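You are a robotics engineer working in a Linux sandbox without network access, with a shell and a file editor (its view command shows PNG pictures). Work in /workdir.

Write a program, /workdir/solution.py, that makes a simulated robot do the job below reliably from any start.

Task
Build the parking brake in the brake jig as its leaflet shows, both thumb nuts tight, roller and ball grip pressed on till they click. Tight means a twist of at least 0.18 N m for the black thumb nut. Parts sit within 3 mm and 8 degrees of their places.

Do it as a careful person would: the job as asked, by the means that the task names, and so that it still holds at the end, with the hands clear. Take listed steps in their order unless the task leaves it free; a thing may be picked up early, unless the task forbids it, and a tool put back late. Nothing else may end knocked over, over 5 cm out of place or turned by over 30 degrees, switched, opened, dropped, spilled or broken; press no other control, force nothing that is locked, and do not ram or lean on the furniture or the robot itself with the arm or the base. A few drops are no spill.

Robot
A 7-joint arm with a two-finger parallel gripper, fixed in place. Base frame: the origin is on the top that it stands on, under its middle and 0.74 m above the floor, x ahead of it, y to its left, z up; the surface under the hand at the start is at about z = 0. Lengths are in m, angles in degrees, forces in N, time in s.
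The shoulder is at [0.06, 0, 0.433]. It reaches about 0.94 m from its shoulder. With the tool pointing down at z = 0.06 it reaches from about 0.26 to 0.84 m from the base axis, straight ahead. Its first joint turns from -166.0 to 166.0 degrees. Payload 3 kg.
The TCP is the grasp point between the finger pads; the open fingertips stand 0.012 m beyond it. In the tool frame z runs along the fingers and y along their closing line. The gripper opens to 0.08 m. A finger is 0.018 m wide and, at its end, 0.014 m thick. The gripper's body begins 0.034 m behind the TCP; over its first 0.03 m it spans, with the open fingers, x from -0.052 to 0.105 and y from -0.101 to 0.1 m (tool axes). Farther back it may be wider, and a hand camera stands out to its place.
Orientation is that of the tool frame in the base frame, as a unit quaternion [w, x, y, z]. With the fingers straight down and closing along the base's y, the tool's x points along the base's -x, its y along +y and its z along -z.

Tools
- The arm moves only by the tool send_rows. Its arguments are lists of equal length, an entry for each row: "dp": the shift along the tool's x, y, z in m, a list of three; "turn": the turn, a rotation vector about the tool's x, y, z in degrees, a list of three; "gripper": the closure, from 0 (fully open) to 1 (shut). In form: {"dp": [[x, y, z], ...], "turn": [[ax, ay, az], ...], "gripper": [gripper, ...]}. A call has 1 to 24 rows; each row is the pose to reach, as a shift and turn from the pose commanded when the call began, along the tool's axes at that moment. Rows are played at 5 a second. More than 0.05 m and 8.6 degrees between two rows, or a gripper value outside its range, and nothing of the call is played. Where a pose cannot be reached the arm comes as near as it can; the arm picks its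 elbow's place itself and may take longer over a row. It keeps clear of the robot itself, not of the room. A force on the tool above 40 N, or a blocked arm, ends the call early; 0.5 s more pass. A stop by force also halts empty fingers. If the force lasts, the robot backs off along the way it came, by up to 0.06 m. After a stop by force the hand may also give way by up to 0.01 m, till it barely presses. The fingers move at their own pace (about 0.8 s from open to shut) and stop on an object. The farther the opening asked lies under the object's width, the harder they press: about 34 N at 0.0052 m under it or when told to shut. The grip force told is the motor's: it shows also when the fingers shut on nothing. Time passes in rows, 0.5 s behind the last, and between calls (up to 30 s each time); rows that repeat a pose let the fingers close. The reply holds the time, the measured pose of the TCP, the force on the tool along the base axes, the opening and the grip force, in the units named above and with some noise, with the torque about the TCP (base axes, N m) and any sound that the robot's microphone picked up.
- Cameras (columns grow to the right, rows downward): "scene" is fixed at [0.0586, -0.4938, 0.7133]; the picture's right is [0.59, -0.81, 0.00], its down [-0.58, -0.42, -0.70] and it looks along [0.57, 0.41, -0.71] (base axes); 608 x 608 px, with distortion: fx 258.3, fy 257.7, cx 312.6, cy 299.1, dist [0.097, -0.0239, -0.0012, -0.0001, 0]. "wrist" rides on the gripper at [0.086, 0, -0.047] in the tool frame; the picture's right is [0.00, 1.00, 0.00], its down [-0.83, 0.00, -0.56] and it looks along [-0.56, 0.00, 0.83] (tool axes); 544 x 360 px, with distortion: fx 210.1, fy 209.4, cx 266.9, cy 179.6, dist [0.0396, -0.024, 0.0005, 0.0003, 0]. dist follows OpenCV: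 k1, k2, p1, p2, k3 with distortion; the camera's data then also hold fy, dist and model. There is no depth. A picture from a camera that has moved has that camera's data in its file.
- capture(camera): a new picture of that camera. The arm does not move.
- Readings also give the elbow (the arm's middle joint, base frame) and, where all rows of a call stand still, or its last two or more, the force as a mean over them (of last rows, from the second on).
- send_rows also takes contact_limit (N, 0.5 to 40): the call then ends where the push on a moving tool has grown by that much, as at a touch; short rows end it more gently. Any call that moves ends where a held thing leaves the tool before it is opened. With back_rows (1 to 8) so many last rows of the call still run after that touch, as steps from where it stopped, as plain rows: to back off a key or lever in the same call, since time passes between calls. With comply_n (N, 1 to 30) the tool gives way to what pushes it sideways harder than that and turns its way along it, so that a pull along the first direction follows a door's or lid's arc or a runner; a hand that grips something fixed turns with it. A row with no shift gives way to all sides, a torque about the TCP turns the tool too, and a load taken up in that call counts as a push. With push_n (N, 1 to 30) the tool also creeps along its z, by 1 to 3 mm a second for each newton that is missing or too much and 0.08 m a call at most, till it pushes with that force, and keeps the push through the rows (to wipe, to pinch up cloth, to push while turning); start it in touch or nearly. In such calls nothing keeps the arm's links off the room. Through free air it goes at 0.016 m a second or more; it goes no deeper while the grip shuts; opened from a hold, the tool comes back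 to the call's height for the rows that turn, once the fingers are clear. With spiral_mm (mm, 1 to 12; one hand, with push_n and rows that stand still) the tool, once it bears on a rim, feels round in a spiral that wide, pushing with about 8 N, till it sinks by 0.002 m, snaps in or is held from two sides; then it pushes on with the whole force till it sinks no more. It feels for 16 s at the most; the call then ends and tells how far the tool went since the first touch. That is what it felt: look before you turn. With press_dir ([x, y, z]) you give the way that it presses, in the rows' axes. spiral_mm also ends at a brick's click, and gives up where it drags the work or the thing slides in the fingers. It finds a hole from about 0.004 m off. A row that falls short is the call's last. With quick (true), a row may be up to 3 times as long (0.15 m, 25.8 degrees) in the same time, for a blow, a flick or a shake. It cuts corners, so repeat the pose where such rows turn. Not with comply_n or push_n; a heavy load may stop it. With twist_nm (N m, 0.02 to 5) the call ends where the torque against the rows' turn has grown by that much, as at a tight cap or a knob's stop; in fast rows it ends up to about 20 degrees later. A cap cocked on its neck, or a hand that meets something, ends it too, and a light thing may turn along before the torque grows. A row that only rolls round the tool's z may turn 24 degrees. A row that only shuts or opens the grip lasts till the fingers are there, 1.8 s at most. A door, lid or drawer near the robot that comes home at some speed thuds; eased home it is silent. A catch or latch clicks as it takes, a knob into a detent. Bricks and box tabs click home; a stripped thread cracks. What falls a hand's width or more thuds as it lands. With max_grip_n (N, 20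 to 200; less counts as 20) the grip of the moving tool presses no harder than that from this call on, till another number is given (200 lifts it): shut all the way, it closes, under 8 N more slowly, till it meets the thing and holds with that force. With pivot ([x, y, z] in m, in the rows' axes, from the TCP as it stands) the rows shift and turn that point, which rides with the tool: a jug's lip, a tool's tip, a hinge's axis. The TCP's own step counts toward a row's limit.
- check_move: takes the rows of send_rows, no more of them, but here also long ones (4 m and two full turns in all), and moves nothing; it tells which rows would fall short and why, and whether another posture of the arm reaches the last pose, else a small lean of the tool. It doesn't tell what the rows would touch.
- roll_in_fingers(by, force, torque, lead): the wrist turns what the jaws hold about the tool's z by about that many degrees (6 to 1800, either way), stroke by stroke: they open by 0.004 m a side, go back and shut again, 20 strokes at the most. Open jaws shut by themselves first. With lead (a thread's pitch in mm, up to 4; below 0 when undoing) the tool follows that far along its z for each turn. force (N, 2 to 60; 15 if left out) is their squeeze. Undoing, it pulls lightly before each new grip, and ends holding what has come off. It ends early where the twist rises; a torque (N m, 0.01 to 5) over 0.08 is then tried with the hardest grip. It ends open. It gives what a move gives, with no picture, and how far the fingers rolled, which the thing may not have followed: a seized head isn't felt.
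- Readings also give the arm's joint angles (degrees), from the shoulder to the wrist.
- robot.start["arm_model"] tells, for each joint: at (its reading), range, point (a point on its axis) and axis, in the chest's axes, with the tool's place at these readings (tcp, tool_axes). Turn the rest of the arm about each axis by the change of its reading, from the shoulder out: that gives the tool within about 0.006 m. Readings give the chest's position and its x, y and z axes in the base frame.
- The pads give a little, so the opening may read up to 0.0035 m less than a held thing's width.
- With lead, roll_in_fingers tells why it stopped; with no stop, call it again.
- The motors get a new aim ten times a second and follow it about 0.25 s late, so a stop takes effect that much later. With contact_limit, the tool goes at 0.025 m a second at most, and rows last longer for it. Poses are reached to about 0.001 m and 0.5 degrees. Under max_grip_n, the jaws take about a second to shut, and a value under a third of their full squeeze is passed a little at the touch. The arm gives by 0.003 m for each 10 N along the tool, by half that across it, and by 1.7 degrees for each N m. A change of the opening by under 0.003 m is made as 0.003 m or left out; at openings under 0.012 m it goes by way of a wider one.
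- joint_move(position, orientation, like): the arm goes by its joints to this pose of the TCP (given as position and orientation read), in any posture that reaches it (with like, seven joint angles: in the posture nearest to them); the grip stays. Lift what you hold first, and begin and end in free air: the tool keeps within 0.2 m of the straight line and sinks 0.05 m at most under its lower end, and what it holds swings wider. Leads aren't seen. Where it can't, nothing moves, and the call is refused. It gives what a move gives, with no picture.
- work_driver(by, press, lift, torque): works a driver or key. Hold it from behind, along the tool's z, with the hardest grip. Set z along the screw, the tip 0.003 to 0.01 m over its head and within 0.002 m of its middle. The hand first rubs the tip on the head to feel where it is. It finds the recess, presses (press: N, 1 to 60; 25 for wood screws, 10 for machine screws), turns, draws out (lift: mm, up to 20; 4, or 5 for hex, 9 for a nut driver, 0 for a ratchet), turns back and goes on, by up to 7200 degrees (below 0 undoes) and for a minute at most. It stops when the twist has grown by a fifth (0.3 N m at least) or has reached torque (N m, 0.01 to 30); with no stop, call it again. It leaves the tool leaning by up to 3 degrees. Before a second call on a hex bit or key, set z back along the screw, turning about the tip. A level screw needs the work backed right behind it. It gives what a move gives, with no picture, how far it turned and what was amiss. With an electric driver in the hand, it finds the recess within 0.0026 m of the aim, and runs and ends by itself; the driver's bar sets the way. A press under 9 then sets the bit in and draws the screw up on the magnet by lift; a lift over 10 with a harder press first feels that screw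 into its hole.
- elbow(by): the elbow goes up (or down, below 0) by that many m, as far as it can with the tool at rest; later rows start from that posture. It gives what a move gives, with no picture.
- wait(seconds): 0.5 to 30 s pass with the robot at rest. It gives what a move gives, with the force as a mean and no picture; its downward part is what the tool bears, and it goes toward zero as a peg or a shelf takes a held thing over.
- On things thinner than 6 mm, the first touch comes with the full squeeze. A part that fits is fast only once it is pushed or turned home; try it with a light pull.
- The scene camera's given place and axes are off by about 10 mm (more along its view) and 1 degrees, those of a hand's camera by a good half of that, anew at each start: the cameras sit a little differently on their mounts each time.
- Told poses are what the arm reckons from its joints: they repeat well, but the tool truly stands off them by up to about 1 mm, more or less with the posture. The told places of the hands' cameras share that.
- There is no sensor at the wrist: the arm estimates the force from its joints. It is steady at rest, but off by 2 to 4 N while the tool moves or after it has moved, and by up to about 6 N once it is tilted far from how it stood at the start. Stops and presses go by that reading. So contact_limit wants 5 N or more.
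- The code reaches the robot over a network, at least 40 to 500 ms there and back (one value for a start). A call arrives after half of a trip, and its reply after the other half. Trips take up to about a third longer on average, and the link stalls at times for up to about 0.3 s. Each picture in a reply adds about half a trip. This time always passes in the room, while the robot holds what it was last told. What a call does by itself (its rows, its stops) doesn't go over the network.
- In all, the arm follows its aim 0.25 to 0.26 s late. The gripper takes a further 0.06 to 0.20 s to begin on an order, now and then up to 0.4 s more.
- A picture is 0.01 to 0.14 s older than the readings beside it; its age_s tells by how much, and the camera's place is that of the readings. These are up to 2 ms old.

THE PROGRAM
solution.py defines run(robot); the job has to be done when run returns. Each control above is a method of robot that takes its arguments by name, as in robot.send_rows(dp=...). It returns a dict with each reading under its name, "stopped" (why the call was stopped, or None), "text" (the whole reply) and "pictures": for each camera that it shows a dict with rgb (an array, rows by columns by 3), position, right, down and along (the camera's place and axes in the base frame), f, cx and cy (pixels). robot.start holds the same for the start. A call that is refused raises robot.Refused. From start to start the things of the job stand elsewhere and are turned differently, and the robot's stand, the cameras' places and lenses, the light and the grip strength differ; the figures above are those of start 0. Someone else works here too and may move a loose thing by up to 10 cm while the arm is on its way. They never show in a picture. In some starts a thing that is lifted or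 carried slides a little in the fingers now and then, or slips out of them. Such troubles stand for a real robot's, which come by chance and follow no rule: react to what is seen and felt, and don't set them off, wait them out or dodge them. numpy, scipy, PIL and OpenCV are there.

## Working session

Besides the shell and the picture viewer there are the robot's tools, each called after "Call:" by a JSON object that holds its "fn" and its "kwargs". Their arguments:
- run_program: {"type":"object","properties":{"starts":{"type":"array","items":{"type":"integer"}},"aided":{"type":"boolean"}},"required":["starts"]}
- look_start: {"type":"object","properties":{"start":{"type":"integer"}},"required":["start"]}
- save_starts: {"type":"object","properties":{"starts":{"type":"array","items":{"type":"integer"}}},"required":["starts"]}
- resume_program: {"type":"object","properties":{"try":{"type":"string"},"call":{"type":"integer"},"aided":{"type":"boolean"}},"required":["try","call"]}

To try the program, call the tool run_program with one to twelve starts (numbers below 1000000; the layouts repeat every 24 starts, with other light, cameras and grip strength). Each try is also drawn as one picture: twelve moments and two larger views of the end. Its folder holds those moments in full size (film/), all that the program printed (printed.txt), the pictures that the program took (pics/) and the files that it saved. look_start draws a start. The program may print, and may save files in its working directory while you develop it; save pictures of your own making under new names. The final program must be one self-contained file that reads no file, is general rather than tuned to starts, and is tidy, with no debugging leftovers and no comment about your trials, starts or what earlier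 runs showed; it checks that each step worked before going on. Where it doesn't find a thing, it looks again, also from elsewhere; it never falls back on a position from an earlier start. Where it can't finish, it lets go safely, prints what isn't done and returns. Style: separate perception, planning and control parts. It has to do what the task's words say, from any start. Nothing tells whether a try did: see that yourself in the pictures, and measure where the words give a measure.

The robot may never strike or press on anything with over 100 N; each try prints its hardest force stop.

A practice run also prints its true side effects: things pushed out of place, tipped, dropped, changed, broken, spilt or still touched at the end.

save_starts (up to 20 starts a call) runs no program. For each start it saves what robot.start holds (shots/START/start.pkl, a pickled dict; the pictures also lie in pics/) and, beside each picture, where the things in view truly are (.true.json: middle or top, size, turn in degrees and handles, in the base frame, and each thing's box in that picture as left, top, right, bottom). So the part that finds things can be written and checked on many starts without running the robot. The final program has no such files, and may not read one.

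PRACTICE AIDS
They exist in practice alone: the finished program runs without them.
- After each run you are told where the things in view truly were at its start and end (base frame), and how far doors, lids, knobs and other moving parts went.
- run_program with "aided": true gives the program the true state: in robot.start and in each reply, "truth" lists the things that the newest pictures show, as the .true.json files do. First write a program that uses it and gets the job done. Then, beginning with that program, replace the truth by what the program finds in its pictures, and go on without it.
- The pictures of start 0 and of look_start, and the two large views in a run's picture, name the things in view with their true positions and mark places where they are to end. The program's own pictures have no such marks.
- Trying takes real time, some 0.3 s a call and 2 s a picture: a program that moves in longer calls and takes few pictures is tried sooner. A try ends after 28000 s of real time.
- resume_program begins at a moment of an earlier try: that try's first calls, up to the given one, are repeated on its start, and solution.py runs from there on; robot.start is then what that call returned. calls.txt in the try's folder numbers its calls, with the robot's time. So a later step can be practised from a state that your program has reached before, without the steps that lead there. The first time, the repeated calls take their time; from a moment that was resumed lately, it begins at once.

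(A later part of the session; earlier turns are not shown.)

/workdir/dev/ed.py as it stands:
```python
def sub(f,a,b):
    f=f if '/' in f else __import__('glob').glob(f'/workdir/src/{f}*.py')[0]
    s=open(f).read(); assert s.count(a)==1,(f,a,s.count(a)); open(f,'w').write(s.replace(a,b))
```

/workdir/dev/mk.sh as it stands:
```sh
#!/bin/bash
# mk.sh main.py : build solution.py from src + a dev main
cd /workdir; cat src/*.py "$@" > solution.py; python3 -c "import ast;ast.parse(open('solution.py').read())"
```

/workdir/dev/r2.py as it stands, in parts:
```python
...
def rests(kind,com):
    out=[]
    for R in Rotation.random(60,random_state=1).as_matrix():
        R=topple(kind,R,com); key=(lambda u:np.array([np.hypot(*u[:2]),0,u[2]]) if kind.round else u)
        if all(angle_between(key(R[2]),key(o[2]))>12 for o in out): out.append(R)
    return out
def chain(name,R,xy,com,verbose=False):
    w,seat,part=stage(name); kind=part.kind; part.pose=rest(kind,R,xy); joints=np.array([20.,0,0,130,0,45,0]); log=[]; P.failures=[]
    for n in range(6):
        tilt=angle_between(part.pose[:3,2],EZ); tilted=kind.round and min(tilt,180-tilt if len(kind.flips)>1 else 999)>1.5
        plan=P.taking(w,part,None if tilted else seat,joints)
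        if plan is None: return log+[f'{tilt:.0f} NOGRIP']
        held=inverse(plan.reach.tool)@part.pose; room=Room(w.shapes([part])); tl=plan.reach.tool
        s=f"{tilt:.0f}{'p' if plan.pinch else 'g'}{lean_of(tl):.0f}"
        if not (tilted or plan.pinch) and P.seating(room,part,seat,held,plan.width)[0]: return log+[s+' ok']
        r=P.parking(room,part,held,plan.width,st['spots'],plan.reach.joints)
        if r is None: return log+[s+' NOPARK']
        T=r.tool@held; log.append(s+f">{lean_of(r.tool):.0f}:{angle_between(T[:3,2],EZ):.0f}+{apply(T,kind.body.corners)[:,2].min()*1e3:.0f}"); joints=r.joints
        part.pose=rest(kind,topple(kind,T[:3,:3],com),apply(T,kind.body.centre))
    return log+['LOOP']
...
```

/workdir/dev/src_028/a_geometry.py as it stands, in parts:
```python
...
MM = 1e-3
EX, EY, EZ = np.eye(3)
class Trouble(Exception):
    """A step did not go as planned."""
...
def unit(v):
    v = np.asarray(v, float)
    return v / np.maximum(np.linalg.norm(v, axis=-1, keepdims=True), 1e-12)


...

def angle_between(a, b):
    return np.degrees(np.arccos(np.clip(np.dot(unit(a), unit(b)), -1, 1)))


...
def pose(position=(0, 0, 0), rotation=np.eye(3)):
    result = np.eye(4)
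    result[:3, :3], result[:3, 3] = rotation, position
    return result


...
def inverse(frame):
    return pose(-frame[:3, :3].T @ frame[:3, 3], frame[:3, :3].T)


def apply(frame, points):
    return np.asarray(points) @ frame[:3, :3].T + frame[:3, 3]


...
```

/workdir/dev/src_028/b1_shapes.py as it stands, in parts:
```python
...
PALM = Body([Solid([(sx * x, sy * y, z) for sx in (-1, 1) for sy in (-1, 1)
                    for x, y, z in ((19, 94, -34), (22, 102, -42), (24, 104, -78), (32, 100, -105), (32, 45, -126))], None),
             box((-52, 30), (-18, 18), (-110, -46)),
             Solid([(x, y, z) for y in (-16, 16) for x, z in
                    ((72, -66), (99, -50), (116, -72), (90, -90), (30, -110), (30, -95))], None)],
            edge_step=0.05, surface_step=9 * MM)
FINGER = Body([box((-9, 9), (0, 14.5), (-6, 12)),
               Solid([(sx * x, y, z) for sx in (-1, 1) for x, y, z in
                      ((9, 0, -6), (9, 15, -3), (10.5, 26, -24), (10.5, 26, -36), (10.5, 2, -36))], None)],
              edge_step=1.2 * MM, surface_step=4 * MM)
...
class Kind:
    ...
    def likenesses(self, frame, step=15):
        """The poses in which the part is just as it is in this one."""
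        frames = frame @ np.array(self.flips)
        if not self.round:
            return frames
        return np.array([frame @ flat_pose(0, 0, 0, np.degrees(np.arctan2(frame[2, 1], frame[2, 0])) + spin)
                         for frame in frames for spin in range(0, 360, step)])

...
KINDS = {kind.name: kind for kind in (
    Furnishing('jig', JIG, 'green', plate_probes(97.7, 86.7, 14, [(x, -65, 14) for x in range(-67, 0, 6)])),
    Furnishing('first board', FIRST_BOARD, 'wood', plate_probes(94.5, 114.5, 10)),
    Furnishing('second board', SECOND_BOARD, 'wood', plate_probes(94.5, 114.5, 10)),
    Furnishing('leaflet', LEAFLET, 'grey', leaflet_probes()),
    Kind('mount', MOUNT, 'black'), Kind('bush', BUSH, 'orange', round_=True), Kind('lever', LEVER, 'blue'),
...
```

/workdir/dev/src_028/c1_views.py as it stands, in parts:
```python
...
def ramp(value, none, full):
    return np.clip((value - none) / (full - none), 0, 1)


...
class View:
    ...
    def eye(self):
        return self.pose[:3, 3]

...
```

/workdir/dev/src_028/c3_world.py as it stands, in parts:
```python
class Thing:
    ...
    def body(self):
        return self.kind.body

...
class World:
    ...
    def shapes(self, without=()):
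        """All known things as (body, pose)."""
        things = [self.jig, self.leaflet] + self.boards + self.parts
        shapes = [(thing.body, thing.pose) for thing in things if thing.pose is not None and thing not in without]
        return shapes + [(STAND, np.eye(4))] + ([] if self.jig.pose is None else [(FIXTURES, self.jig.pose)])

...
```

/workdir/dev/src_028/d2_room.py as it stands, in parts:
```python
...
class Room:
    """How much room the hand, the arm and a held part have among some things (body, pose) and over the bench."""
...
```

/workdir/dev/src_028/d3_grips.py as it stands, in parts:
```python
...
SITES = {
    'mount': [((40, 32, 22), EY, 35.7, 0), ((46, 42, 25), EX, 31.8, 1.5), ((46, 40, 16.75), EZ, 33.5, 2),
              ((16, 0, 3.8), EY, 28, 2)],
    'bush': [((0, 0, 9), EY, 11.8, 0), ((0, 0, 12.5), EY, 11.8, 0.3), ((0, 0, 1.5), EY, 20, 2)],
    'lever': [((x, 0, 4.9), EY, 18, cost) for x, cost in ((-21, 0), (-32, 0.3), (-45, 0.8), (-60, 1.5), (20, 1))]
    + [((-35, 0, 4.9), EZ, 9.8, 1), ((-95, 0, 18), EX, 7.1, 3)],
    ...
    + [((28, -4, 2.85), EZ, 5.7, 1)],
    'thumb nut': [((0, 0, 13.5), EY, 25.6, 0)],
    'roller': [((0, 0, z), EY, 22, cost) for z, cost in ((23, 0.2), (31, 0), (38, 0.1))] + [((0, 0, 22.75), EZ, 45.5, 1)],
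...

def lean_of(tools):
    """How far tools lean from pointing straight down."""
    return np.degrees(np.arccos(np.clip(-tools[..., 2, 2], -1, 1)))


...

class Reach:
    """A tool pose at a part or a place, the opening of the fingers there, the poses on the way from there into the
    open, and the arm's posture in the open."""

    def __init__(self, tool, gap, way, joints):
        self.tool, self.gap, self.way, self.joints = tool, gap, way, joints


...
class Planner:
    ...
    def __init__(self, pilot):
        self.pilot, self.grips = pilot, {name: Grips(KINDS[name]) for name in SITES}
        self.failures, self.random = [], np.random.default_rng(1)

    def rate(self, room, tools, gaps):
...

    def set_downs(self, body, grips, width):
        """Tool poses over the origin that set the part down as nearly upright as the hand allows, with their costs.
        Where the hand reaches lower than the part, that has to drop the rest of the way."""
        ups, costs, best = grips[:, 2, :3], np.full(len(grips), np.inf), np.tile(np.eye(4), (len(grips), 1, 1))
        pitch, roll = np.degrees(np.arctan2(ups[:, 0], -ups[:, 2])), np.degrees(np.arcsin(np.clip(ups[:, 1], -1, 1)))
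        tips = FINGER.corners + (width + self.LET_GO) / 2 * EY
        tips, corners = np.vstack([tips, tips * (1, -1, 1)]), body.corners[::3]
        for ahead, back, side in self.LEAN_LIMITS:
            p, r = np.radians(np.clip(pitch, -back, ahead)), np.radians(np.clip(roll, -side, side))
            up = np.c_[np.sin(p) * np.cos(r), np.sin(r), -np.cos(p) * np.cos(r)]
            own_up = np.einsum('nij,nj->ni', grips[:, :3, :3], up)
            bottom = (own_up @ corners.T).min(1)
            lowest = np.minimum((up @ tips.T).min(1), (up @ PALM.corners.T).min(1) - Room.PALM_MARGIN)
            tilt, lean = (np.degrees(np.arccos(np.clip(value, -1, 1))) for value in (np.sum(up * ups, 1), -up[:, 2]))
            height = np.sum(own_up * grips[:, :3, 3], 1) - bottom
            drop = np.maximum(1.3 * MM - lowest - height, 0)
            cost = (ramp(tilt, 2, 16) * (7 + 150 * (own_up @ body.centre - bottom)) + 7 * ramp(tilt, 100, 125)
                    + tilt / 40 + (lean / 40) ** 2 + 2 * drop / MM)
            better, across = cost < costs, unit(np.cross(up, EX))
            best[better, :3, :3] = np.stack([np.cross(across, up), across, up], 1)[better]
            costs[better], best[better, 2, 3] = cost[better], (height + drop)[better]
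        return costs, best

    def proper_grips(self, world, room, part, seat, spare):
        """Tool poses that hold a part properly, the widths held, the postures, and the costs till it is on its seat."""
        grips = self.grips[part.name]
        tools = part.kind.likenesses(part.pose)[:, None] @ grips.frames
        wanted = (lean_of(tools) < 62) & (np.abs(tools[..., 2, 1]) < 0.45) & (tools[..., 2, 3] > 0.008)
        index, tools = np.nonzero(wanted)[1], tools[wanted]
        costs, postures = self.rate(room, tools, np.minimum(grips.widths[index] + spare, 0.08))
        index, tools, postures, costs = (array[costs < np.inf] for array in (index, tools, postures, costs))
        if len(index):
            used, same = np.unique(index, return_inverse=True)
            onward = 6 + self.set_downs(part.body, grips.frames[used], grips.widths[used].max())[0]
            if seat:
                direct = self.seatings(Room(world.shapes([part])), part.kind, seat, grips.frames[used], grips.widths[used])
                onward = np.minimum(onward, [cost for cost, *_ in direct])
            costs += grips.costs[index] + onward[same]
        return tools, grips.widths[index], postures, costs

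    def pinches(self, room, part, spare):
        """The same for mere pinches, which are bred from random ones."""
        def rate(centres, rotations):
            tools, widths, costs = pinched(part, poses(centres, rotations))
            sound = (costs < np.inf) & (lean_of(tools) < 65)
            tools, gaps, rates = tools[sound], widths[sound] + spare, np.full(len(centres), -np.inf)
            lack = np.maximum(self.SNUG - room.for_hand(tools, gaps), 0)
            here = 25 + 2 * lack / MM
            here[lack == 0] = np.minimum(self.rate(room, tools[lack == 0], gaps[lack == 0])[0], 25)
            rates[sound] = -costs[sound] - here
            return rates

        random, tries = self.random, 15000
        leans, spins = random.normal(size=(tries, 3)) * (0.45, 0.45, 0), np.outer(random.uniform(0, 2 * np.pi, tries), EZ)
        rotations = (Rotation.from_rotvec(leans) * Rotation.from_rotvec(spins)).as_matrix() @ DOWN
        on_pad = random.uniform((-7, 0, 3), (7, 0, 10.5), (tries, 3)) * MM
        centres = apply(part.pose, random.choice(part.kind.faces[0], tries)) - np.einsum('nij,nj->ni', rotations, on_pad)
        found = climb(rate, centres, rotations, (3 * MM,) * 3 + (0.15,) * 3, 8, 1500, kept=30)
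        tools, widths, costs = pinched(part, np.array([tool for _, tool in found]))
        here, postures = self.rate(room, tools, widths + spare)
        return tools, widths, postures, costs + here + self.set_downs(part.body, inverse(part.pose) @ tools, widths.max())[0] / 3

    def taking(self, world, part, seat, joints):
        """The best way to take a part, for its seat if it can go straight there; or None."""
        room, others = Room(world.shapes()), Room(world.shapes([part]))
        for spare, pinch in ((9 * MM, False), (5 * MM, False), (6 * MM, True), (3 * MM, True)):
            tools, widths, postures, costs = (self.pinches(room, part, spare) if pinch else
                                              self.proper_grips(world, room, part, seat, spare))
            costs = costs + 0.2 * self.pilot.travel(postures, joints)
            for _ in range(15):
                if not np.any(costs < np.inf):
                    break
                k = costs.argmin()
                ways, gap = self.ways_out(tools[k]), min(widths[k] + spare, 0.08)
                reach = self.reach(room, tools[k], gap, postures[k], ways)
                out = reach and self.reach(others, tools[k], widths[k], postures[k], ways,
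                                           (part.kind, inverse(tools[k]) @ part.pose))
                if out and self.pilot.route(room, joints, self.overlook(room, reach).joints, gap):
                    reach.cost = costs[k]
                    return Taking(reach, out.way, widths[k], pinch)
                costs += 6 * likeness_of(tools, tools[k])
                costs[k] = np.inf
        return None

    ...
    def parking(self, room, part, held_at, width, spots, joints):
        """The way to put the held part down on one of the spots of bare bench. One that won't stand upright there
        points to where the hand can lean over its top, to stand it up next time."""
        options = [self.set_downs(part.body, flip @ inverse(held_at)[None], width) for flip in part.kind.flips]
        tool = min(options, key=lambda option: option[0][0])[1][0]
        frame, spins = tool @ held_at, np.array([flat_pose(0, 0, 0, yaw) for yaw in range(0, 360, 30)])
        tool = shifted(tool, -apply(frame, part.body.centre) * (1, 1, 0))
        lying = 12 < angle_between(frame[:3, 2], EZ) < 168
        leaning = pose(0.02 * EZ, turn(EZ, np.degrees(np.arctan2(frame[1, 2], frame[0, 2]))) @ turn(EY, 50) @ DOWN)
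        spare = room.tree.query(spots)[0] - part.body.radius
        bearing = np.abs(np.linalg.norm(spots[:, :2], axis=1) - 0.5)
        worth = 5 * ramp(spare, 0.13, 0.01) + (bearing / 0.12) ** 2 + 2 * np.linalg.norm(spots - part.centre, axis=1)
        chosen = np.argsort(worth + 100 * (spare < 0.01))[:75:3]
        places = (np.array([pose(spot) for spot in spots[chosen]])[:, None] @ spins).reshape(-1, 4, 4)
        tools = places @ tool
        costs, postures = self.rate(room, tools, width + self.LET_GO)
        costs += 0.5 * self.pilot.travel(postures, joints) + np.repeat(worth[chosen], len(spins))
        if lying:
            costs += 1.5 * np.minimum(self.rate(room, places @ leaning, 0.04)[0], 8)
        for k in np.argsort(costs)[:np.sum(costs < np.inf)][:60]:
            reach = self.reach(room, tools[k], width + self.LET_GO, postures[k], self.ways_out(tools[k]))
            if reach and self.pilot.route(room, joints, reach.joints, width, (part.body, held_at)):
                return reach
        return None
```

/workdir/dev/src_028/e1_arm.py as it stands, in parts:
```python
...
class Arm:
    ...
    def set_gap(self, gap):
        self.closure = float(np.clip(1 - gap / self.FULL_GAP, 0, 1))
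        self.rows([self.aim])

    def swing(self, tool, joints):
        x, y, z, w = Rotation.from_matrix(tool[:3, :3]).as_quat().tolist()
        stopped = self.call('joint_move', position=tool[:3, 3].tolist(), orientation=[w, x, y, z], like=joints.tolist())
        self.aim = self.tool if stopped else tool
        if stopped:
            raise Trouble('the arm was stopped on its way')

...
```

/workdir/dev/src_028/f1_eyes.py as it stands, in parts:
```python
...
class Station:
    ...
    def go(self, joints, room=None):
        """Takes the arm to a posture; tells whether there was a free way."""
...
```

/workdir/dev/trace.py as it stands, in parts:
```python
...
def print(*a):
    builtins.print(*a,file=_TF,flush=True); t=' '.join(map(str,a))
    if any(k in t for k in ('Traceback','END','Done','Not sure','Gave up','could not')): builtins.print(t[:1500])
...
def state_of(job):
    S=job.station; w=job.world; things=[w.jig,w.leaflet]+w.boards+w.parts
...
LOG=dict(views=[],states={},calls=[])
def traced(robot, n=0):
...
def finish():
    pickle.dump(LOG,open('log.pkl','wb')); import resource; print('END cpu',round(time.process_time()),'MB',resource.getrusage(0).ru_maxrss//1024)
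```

```bash
cd /workdir; python3 - <<'E'
import sys; sys.path.insert(0,'dev')
from ed import sub
s=open('src/d3_grips.py').read()
a=s.index("    def set_downs(self"); b=s.index("    def proper_grips(self")
new='''    def set_downs(self, part, grips, width):
        """Tool poses over the origin that set the part down so that it comes to rest as nearly upright as the hand
        allows, with their costs. Where the hand reaches lower than the part, that has to drop the rest of the way."""
        ups, costs, best = grips[:, 2, :3], np.full(len(grips), np.inf), np.tile(np.eye(4), (len(grips), 1, 1))
        pitch, roll = np.degrees(np.arctan2(ups[:, 0], -ups[:, 2])), np.degrees(np.arcsin(np.clip(ups[:, 1], -1, 1)))
        leans = [(np.clip(pitch, -back, ahead), np.clip(roll, -side, side)) for ahead, back, side in self.LEAN_LIMITS]
        leans += [(0 * pitch + ahead, 0 * roll + side) for ahead in range(-40, 61, 10) for side in (-12, 0, 12)]
        tips = FINGER.corners + (width + self.LET_GO) / 2 * EY
        tips, corners = np.vstack([tips, tips * (1, -1, 1)]), part.body.corners[::3]
        rate = self.topplings[part.name].rating([up for other, up in self.rests if other is part][1:])
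        for p, r in np.radians(leans):
            up = np.c_[np.sin(p) * np.cos(r), np.sin(r), -np.cos(p) * np.cos(r)]
            own_up = np.einsum('nij,nj->ni', grips[:, :3, :3], up)
            lowest = np.minimum((up @ tips.T).min(1), (up @ PALM.corners.T).min(1) - Room.PALM_MARGIN)
            height = np.sum(own_up * grips[:, :3, 3], 1) - (own_up @ corners.T).min(1)
            drop = np.maximum(1.3 * MM - lowest - height, 0)
            cost = rate(own_up) + (degrees_of(-up[:, 2]) / 40) ** 2 + 2 * drop / MM
            better, across = cost < costs, unit(np.cross(up, EX))
            best[better, :3, :3] = np.stack([np.cross(across, up), across, up], 1)[better]
            costs[better], best[better, 2, 3] = cost[better], (height + drop)[better]
        return costs, best

'''
s=s[:a]+new+s[b:]
open('src/d3_grips.py','w').write(s)
sub('d3','''def lean_of(tools):
    """How far tools lean from pointing straight down."""
    return np.degrees(np.arccos(np.clip(-tools[..., 2, 2], -1, 1)))
''','''def lean_of(tools):
    """How far tools lean from pointing straight down."""
    return degrees_of(-tools[..., 2, 2])
''')
sub('a_','''def angle_between(a, b):
    return np.degrees(np.arccos(np.clip(np.dot(unit(a), unit(b)), -1, 1)))
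''','''def degrees_of(cosine):
    return np.degrees(np.arccos(np.clip(cosine, -1, 1)))


def angle_between(a, b):
    return degrees_of(np.dot(unit(a), unit(b)))
''')
sub('d3','''class Reach:
''','''class Toppling:
    """How a sort of part comes to rest on the bench, for directions all round that may point up in it as it is let go."""
    HEIGHTS, BEARINGS = np.linspace(-1, 1, 3000), np.radians(137.508 * np.arange(3000))
    UPS = np.c_[np.sqrt(1 - HEIGHTS ** 2) * np.cos(BEARINGS), np.sqrt(1 - HEIGHTS ** 2) * np.sin(BEARINGS), HEIGHTS]
    TREE = cKDTree(UPS)
    NEIGHBOURS = TREE.query(UPS, 20)[1]

    def __init__(self, kind):
        arms = kind.body.corners - kind.grid.points[kind.distances < 0].mean(0)
        self.kind, self.rests = kind, self.UPS
        for step in np.geomspace(0.04, 0.003, 130):
            lowest = arms[(self.rests @ arms.T).argmin(1)]
            self.rests = unit(self.rests + step * unit(np.cross(self.rests, np.cross(lowest, self.rests))))
        self.tilts = degrees_of(np.max([self.rests @ flip[2, :3] for flip in kind.flips], axis=0))

    def rating(self, tried):
        """A function that rates such directions: by how far the part will fall over and how far from upright it may
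        end. Rests that were tried before are worth less."""
        costs = 7 * ramp(self.tilts, 5, 15) + self.tilts / 8
        for up in tried:
            off = np.abs(degrees_of(self.rests[:, 2]) - degrees_of(up[2])) if self.kind.round else degrees_of(self.rests @ up)
            costs += 4 * ((off < 10) & (self.tilts > 5))
        costs = costs[self.NEIGHBOURS].mean(1)

        def rate(ups):
            nearest = self.TREE.query(ups)[1]
            return costs[nearest] + degrees_of(np.sum(ups * self.rests[nearest], 1)) / 5
        return rate


class Reach:
''')
sub('d3','''        self.failures, self.random = [], np.random.default_rng(1)
''','''        self.topplings = {name: Toppling(KINDS[name]) for name in SITES}
        self.failures, self.rests, self.random = [], [], np.random.default_rng(1)
''')
sub('d3','self.set_downs(part.body, grips.frames','self.set_downs(part, grips.frames')
sub('d3','self.set_downs(part.body, inverse','self.set_downs(part, inverse')
sub('d3','''        options = [self.set_downs(part.body, flip @ inverse(held_at)[None], width) for flip in part.kind.flips]
        tool = min(options, key=lambda option: option[0][0])[1][0]
''','''        options = [self.set_downs(part, flip @ inverse(held_at)[None], width) for flip in part.kind.flips]
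        tool = min(options, key=lambda option: option[0][0])[1][0]
''')
sub('d3','''        room, others = Room(world.shapes()), Room(world.shapes([part]))
''','''        room, others = Room(world.shapes()), Room(world.shapes([part]))
        self.rests.append((part, part.pose[2, :3]))
''')
sub('d3',"""    'thumb nut': [((0, 0, 13.5), EY, 25.6, 0)],""","""    'thumb nut': [((0, 0, 13.5), EY, 25.6, 0)] + [((x, 0, 8.6), EY, 25.6, 2) for x in (-6, 6)],""")
sub('d3',"""              ((16, 0, 3.8), EY, 28, 2)],""","""              ((16, 0, 3.8), EY, 28, 2), ((16, 0, 3.8), EZ, 7.6, 3), ((56, 0, 30), EX, 7.8, 3)],""")
E
cd dev; sed -i 's/P.failures=\[\]$/P.failures=[]; P.rests=[]/' r2.py; export OMP_NUM_THREADS=1; (timeout 560 python3 r2.py "thumb nut" bush collar link cover roller "shoe arm" > o1.txt 2>&1 &) ; timeout 560 python3 r2.py mount lever  "ball grip" > o2.txt 2>&1; sleep 5; cat o1.txt o2.txt
```

```text
thumb nut com [0.05 0.05 9.65]
  up [-0.71 -0.71 -0.  ] 90g50>35:5+-0 | 0g0 ok 3s
  up [-0.71 -0.71 -0.  ] 90g50>35:5+-0 | 0g0 ok 3s
  up [-0.  0.  1.] 0g0 ok 2s
  up [-0.  0.  1.] 0g0 ok 2s
  up [ 0.  0. -1.] 180g30>50:100+0 | 90g50>35:5+0 | 0g0 ok 5s
  up [ 0.  0. -1.] 180g30>50:100+0 | 90g50>35:5+-0 | 0g0 ok 5s
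  up [ 0.63 -0.44  0.64] 50g20>30:0+0 | 0g0 ok 3s
  up [ 0.63 -0.44  0.64] 50g30>20:0+0 | 0g0 ok 3s
bush com [-0.01 -0.01  5.5 ]
  up [-0.66 -0.66 -0.36] 111g51>30:30+-0 | 0g0 ok 2s
  up [-0.66 -0.66 -0.36] 111g51>30:30+-0 | 0g0 ok 2s
  up [0. 0. 1.] 0g0 ok 1s
  up [0. 0. 1.] 0g0 ok 1s
  up [ 0.  0. -1.] 180g40>28:112+0 | 111g51>30:30+0 | 0g0 ok 3s
  up [ 0.  0. -1.] 180g40>28:112+0 | 111g51>30:30+-0 | 0g0 ok 3s
collar com [0.03 0.03 5.5 ]
  up [-0.71 -0.71  0.  ] 90g50>30:10+-0 | 0g0 ok 2s
  up [-0.71 -0.71  0.  ] 90g50>30:170+-0 | 180g0 ok 2s
  up [-0. -0.  1.] 0g0 ok 1s
  up [-0. -0.  1.] 0g0 ok 1s
  up [-0. -0. -1.] 180g0 ok 1s
  up [-0. -0. -1.] 180g0 ok 1s
link com [23.36  0.39  3.5 ]
  up [-0. -0. -1.] 180g0 ok 1s
  up [-0. -0. -1.] 180g0 ok 1s
  up [-0. -1.  0.] 90g50>28:12+1 | 0g0 ok 2s
  up [-0. -1.  0.] 90g50>28:12+1 | 0g0 ok 2s
  up [ 0. -0.  1.] 0g0 ok 1s
  up [ 0. -0.  1.] 0g0 ok 1s
  up [-0.  1.  0.] 90g50>28:12+1 | 0g0 ok 2s
  up [-0.  1.  0.] 90g50>28:168+1 | 180g0 ok 2s
cover com [28.03 -3.88  3.  ]
  up [-0.  0. -1.] 180g0 ok 0s
  up [-0.  0. -1.] 180g0 ok 0s
  up [0. 0. 1.] 0g0 ok 0s
  up [0. 0. 1.] 0g0 ok 0s
  up [-0.49  0.87 -0.  ] 90g21>44:106+-0 | 180g0 ok 1s
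  up [-0.49  0.87 -0.  ] 90g19>29:98+-0 | 180g0 ok 1s
  up [-0. -1.  0.] 90g0>12:78+0 | 0g0 ok 1s
  up [-0. -1.  0.] 90g0>12:78+0 | 0g0 ok 1s
  up [0.49 0.87 0.  ] 90g21>44:106+-0 | 180g0 ok 1s
  up [0.49 0.87 0.  ] 90g19>20:94+0 | 90g19>20:94+0 | 90g19>20:94+0 | 90g19>20:94+0 | 90g19>20:94+0 | 90g19>20:94+0 | LOOP 4s
roller com [ 0.  0. 23.]
  up [-0.71 -0.71  0.  ] 90g50>40:0+0 | 0g0 ok 6s
  up [-0.71 -0.71  0.  ] 90g50>40:0+0 | 0g0 ok 6s
  up [0. 0. 1.] 0g0 ok 4s
  up [0. 0. 1.] 0g0 ok 4s
mount com [39.73 20.95 14.17]
  up [-0.99 -0.17 -0.  ] 90g31>50:10+-0 | 0g0 ok 1s
  up [-0.99 -0.17 -0.  ] 90g22>50:20+-0 | 0g0 ok 1s
  up [ 0. -1.  0.] 90g50>40:0+0 | 0g0 ok 1s
  up [ 0. -1.  0.] 90g50>40:0+0 | 0g0 ok 1s
  up [0. 0. 1.] 0g0 ok 0s
  up [0. 0. 1.] 0g0 ok 0s
  up [ 0.71 -0.71  0.  ] 90g15>10:90+0 | 90g15>30:90+0 | 90g50>40:0+0 | 0g0 ok 2s
  up [ 0.71 -0.71  0.  ] 90g25>20:90+0 | 90g50>40:0+0 | 0g0 ok 2s
  up [-0.97 -0.03 -0.25] 104g34>50:20+-0 | 0g0 ok 1s
  up [-0.97 -0.03 -0.25] 104g5>62:38+-0 | 0g0 ok 1s
  up [ 0.    0.97 -0.25] 104g44>60:0+0 | 0g0 ok 1s
  up [ 0.    0.97 -0.25] 104g4>62:38+0 | 0g0 ok 1s
  up [ 0.   -0.33 -0.94] 161g51>20:90+0 | 90g50>40:0+0 | 0g0 ok 2s
  up [ 0.   -0.33 -0.94] 161g53>41:90+-0 | 90g31>50:10+-0 | 0g0 ok 2s
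lever com [-33.48   0.35   5.35]
  up [ 0.03 -0.95 -0.31] 108g18>0:90+0 | 90g50>35:5+0 | 0g0 ok 1s
  up [ 0.03 -0.95 -0.31] 108g28>20:90+0 | 90g50>35:5+0 | 0g0 ok 2s
  up [ 0.03 -1.    0.  ] 90g50>35:5+0 | 0g0 ok 1s
  up [ 0.03 -1.    0.  ] 90g50>35:5+0 | 0g0 ok 1s
  up [-0. -0.  1.] 0g0 ok 0s
  up [-0. -0.  1.] 0g0 ok 0s
  up [ 0.03  0.92 -0.38] 112g22>0:90+0 | 90g50>35:5+-0 | 0g0 ok 2s
  up [ 0.03  0.92 -0.38] 112g22>0:90+0 | 90g50>35:5+-0 | 0g0 ok 2s
  up [ 0.03 -0.94  0.35] 70g40>30:0+0 | 0g0 ok 2s
  up [ 0.03 -0.94  0.35] 70g50 ok 0s
  up [0.03 1.   0.  ] 90g50>35:5+-0 | 0g0 ok 1s
  up [0.03 1.   0.  ] 90g50>35:5+-0 | 0g0 ok 1s
  up [-0.   -0.84 -0.54] 122p23>12:87+0 | 90g50>35:5+0 | 0g0 ok 8s
  up [-0.   -0.84 -0.54] 122p22>12:89+-0 | 90g50>35:5+0 | 0g0 ok 7s
ball grip com [-0.   -0.   19.51]
  up [-0.67 -0.67 -0.31] 108g28>62:18+0 | 0g0 ok 5s
  up [-0.67 -0.67 -0.31] 108g32>60:20+0 | 0g0 ok 5s
  up [-0.09 -0.99 -0.1 ] 96g56>40:0+0 | 0g0 ok 5s
  up [-0.09 -0.99 -0.1 ] 96g56>40:0+0 | 0g0 ok 5s
  up [-0. -0.  1.] 0g0 ok 3s
  up [-0. -0.  1.] 0g0 ok 3s
  up [-0.94 -0.08  0.34] 70g40>30:0+0 | 0g0 ok 4s
  up [-0.94 -0.08  0.34] 70g40>30:0+0 | 0g0 ok 4s
  up [ 0.5  -0.71 -0.5 ] 120g30>20:70+-0 | 70g40>30:0+0 | 0g0 ok 6s
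  up [ 0.5  -0.71 -0.5 ] 120g24>32:70+-0 | 70g40>30:0+0 | 0g0 ok 6s
  up [-0.42  0.9   0.11] 84g54>30:0+0 | 0g0 ok 5s
  up [-0.42  0.9   0.11] 84g54>30:0+0 | 0g0 ok 5s
  up [ 0.24  0.33 -0.91] 156g56>30:70+0 | 70g40>30:0+0 | 0g0 ok 6s
  up [ 0.24  0.33 -0.91] 156g49>37:72+-0 | 72g42>30:0+0 | 0g0 ok 7s
```

```bash
cd /workdir; python3 - <<'E'
import sys; sys.path.insert(0,'dev')
from ed import sub
sub('d3','''        end. Rests that were tried before are worth less."""
        costs = 7 * ramp(self.tilts, 5, 15) + self.tilts / 8
        for up in tried:
            off = np.abs(degrees_of(self.rests[:, 2]) - degrees_of(up[2])) if self.kind.round else degrees_of(self.rests @ up)
            costs += 4 * ((off < 10) & (self.tilts > 5))
''','''        end. To rest as in one of the poses tried before is worth less."""
        costs = 7 * ramp(self.tilts, 5, 15) + self.tilts / 8
        for frame in tried:
            if self.kind.round:
                off = np.abs(degrees_of(self.rests[:, 2]) - degrees_of(frame[2, 2]))
            else:
                off = degrees_of(self.rests @ self.kind.likenesses(frame)[:, 2, :3].T).min(1)
            costs += 4 * ((off < 10) & (self.tilts > 5))
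''')
sub('d3',"rating([up for other, up in self.rests if other is part][1:])","rating([frame for other, frame in self.tried if other is part][1:])")
sub('d3',"self.failures, self.rests, self.random","self.failures, self.tried, self.random")
sub('d3',"self.rests.append((part, part.pose[2, :3]))","self.tried.append((part, part.pose))")
sub('d3','''        best = [(np.inf, None, None, 0)] * len(grips)
        for short in (0,) if seat.fixing else (0, 2 * MM, 4 * MM):
            wanted = (lean_of(tools) <= seat.lean) & [cost > 600 * short + 0.5 for cost, *_ in best]
''','''        best = [(np.inf, None, None, 0)] * len(grips)
        suits = (lean_of(tools) <= seat.lean) & ((seat.fixing != 'screw') | (np.hypot(*grips[:, :2, 3].T) < 3.5 * MM))
        for short in (0,) if seat.fixing else (0, 2 * MM, 4 * MM):
            wanted = suits & [cost > 600 * short + 0.5 for cost, *_ in best]
''')
E
cat src/e1_arm.py; cd dev; sed -i 's/P.rests=\[\]/P.tried=[]/' r2.py; export OMP_NUM_THREADS=1; (timeout 560 python3 r2.py "thumb nut" cover "shoe arm" > o1.txt 2>&1 &) ; timeout 560 python3 r2.py roller > o2.txt 2>&1; sleep 15; cat o1.txt o2.txt
```

```text
# ======================================================================================================================
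# Control: the arm
# ======================================================================================================================

class Arm:
    """The robot's calls in terms of poses. aim is the pose that the robot was last told to hold, and clicks counts the
    clicks and snaps that it has heard."""
    FULL_GAP = 0.08

    def __init__(self, robot):
        self.robot, self.reading, self.clicks = robot, robot.start, 0
        self.aim, self.closure = self.tool, 1 - self.gap / self.FULL_GAP

    @property
    def tool(self):
        w, x, y, z = self.reading['orientation']
        return pose(self.reading['position'], Rotation.from_quat([x, y, z, w]).as_matrix())

    @property
    def joints(self):
        return np.array(self.reading['joint angles'])

    @property
    def gap(self):
        return self.reading['finger_gap']

    @property
    def force(self):
        return np.array(self.reading['force'])

    def call(self, name, **arguments):
        """Makes a call; tells why it was stopped, or None."""
        try:
            self.reading = getattr(self.robot, name)(**arguments)
        except self.robot.Refused as refusal:
            raise Refusal(f'the robot refused a move ({refusal})') from refusal
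        self.clicks += any(sound in str(self.reading.get('heard')) for sound in ('click', 'snap'))
        if 'left the tool' in (self.reading['stopped'] or ''):
            self.aim = self.tool
            raise Trouble('a part slipped out of the fingers')
        return self.reading['stopped']

    def picture(self):
        return self.robot.capture(camera='wrist')['pictures']['wrist']

    def rest(self, seconds=0.5):
        self.call('wait', seconds=seconds)

    def rows(self, tools, **options):
        """Plays up to 24 poses of the tool that lie on a line; tells whether the call was stopped."""
        start, steps = self.aim, inverse(self.aim) @ np.asarray(tools)
        stopped = self.call('send_rows', dp=steps[:, :3, 3].tolist(), turn=turn_vector(steps[:, :3, :3]).tolist(),
                            gripper=[self.closure] * len(steps), **options)
        way, gone = (np.r_[step[:3, 3], turn_vector(step[:3, :3]) * MM] for step in (steps[-1], inverse(start) @ self.tool))
        self.aim = blend(start, tools[-1], np.clip(gone @ way / max(way @ way, 1e-9), 0, 1)) if stopped else tools[-1]
        if 'the measured one' in self.reading['text']:
            self.aim = self.tool
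        return bool(stopped)

    def line(self, target, step=0.015, swing=5, **options):
        """Moves the tool along a straight line, step by step; tells whether it was stopped on the way."""
        distance, angle = apart(self.aim, target)
        count = int(np.ceil(max(distance / step, angle / swing, 1)))
        tools = [blend(self.aim, target, k / count) for k in range(1, count + 1)]
        return any(self.rows(tools[k:k + 24], **options) for k in range(0, count, 24))

    def set_gap(self, gap):
        self.closure = float(np.clip(1 - gap / self.FULL_GAP, 0, 1))
        self.rows([self.aim])

    def swing(self, tool, joints):
        x, y, z, w = Rotation.from_matrix(tool[:3, :3]).as_quat().tolist()
        stopped = self.call('joint_move', position=tool[:3, 3].tolist(), orientation=[w, x, y, z], like=joints.tolist())
        self.aim = self.tool if stopped else tool
        if stopped:
            raise Trouble('the arm was stopped on its way')

    def roll(self, **options):
        """Turns what the fingers hold about the tool's z. Tells why it stopped, or None."""
        stopped = self.call('roll_in_fingers', **options)
        self.aim, self.closure = self.tool, float(np.clip(1 - self.gap / self.FULL_GAP, 0, 1))
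        return stopped

    def ease(self):
        """Gives way until the tool hardly presses any more."""
        strain = self.tool[:3, 3] - self.aim[:3, 3]
        if np.linalg.norm(strain) > 1 * MM:
            self.rows([shifted(self.aim, strain)])
thumb nut com [0.05 0.05 9.65]
  up [-0.71 -0.71 -0.  ] 90g50>35:5+-0 | 0g0 ok 3s
  up [-0.71 -0.71 -0.  ] 90g50>35:5+-0 | 0g0 ok 3s
  up [-0.  0.  1.] 0g0 ok 2s
  up [-0.  0.  1.] 0g0 ok 2s
  up [ 0.  0. -1.] 180g30>50:100+0 | 90g50>35:5+0 | 0g0 ok 4s
  up [ 0.  0. -1.] 180g30>50:100+0 | 90g50>35:5+-0 | 0g0 ok 5s
  up [ 0.63 -0.44  0.64] 50g20>30:0+0 | 0g0 ok 3s
  up [ 0.63 -0.44  0.64] 50g30>20:0+0 | 0g0 ok 3s
cover com [28.03 -3.88  3.  ]
  up [-0.  0. -1.] 180g0 ok 0s
  up [-0.  0. -1.] 180g0 ok 0s
  up [0. 0. 1.] 0g0 ok 0s
  up [0. 0. 1.] 0g0 ok 0s
  up [-0.49  0.87 -0.  ] 90g21>44:106+-0 | 180g0 ok 1s
  up [-0.49  0.87 -0.  ] 90g19>29:98+-0 | 180g0 ok 1s
  up [-0. -1.  0.] 90g0>12:78+0 | 0g0 ok 1s
  up [-0. -1.  0.] 90g0>12:78+0 | 0g0 ok 1s
  up [0.49 0.87 0.  ] 90g21>44:106+-0 | 180g0 ok 1s
  up [0.49 0.87 0.  ] 90g19>20:94+0 | 90g21>44:74+0 | 0g0 ok 2s
shoe arm com [38.55  0.27  8.28]
roller com [ 0.  0. 23.]
  up [-0.71 -0.71  0.  ] 90g50>40:0+0 | 0g0 ok 6s
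  up [-0.71 -0.71  0.  ] 90g50>40:0+0 | 0g0 ok 6s
  up [0. 0. 1.] 0g0 ok 4s
  up [0. 0. 1.] 0g0 ok 4s
  up [-0. -0. -1.] 180g60>28:92+-0 | 90g50>40:0+0 | 0g0 ok 9s
  up [-0. -0. -1.] 180g60>30:90+0 | 90g50>40:0+0 | 0g0 ok 9s
```

```bash
cd /workdir; cat > dev/e10.py <<'E'
# stress main: lets go of each part once on its way, to practise the recovery
_run=run
def run(robot):
    global Job
    job,spy=traced(robot); keep=Job; Job=lambda r: job
    S,arm=job.station,job.arm; swing=arm.swing; done=set(); rng=np.random.default_rng(int(abs(robot.start['position'][0])*1e5)+robot.start['pictures']['wrist']['rgb'][::7,::7].sum()%1000)
    def dropping(tool,joints):
        if S.held and S.held not in done and rng.random()<0.7:
            done.add(S.held); q=arm.joints+rng.uniform(0.1,1)*(joints-arm.joints); swing(S.pilot.kinematics.tool(q),q)
            print(f"#{spy.n} DROP {S.held.name} at {(apply(inverse(job.world.jig.pose),arm.tool[:3,3])*1000).round()}")
            arm.set_gap(min(arm.gap+0.02,0.08)); arm.set_gap(0); raise Trouble('a part slipped out of the fingers')
        swing(tool,joints)
    arm.swing=dropping
    try: _run(robot)
    except Exception:
        import traceback; print(traceback.format_exc()[-1500:])
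    Job=keep; LOG['states'][spy.n]=state_of(job); print('END',spy.n,'t',job.arm.reading['time']); finish()
E
dev/mk.sh dev/trace.py dev/e10.py
```

```text
(no output)
```

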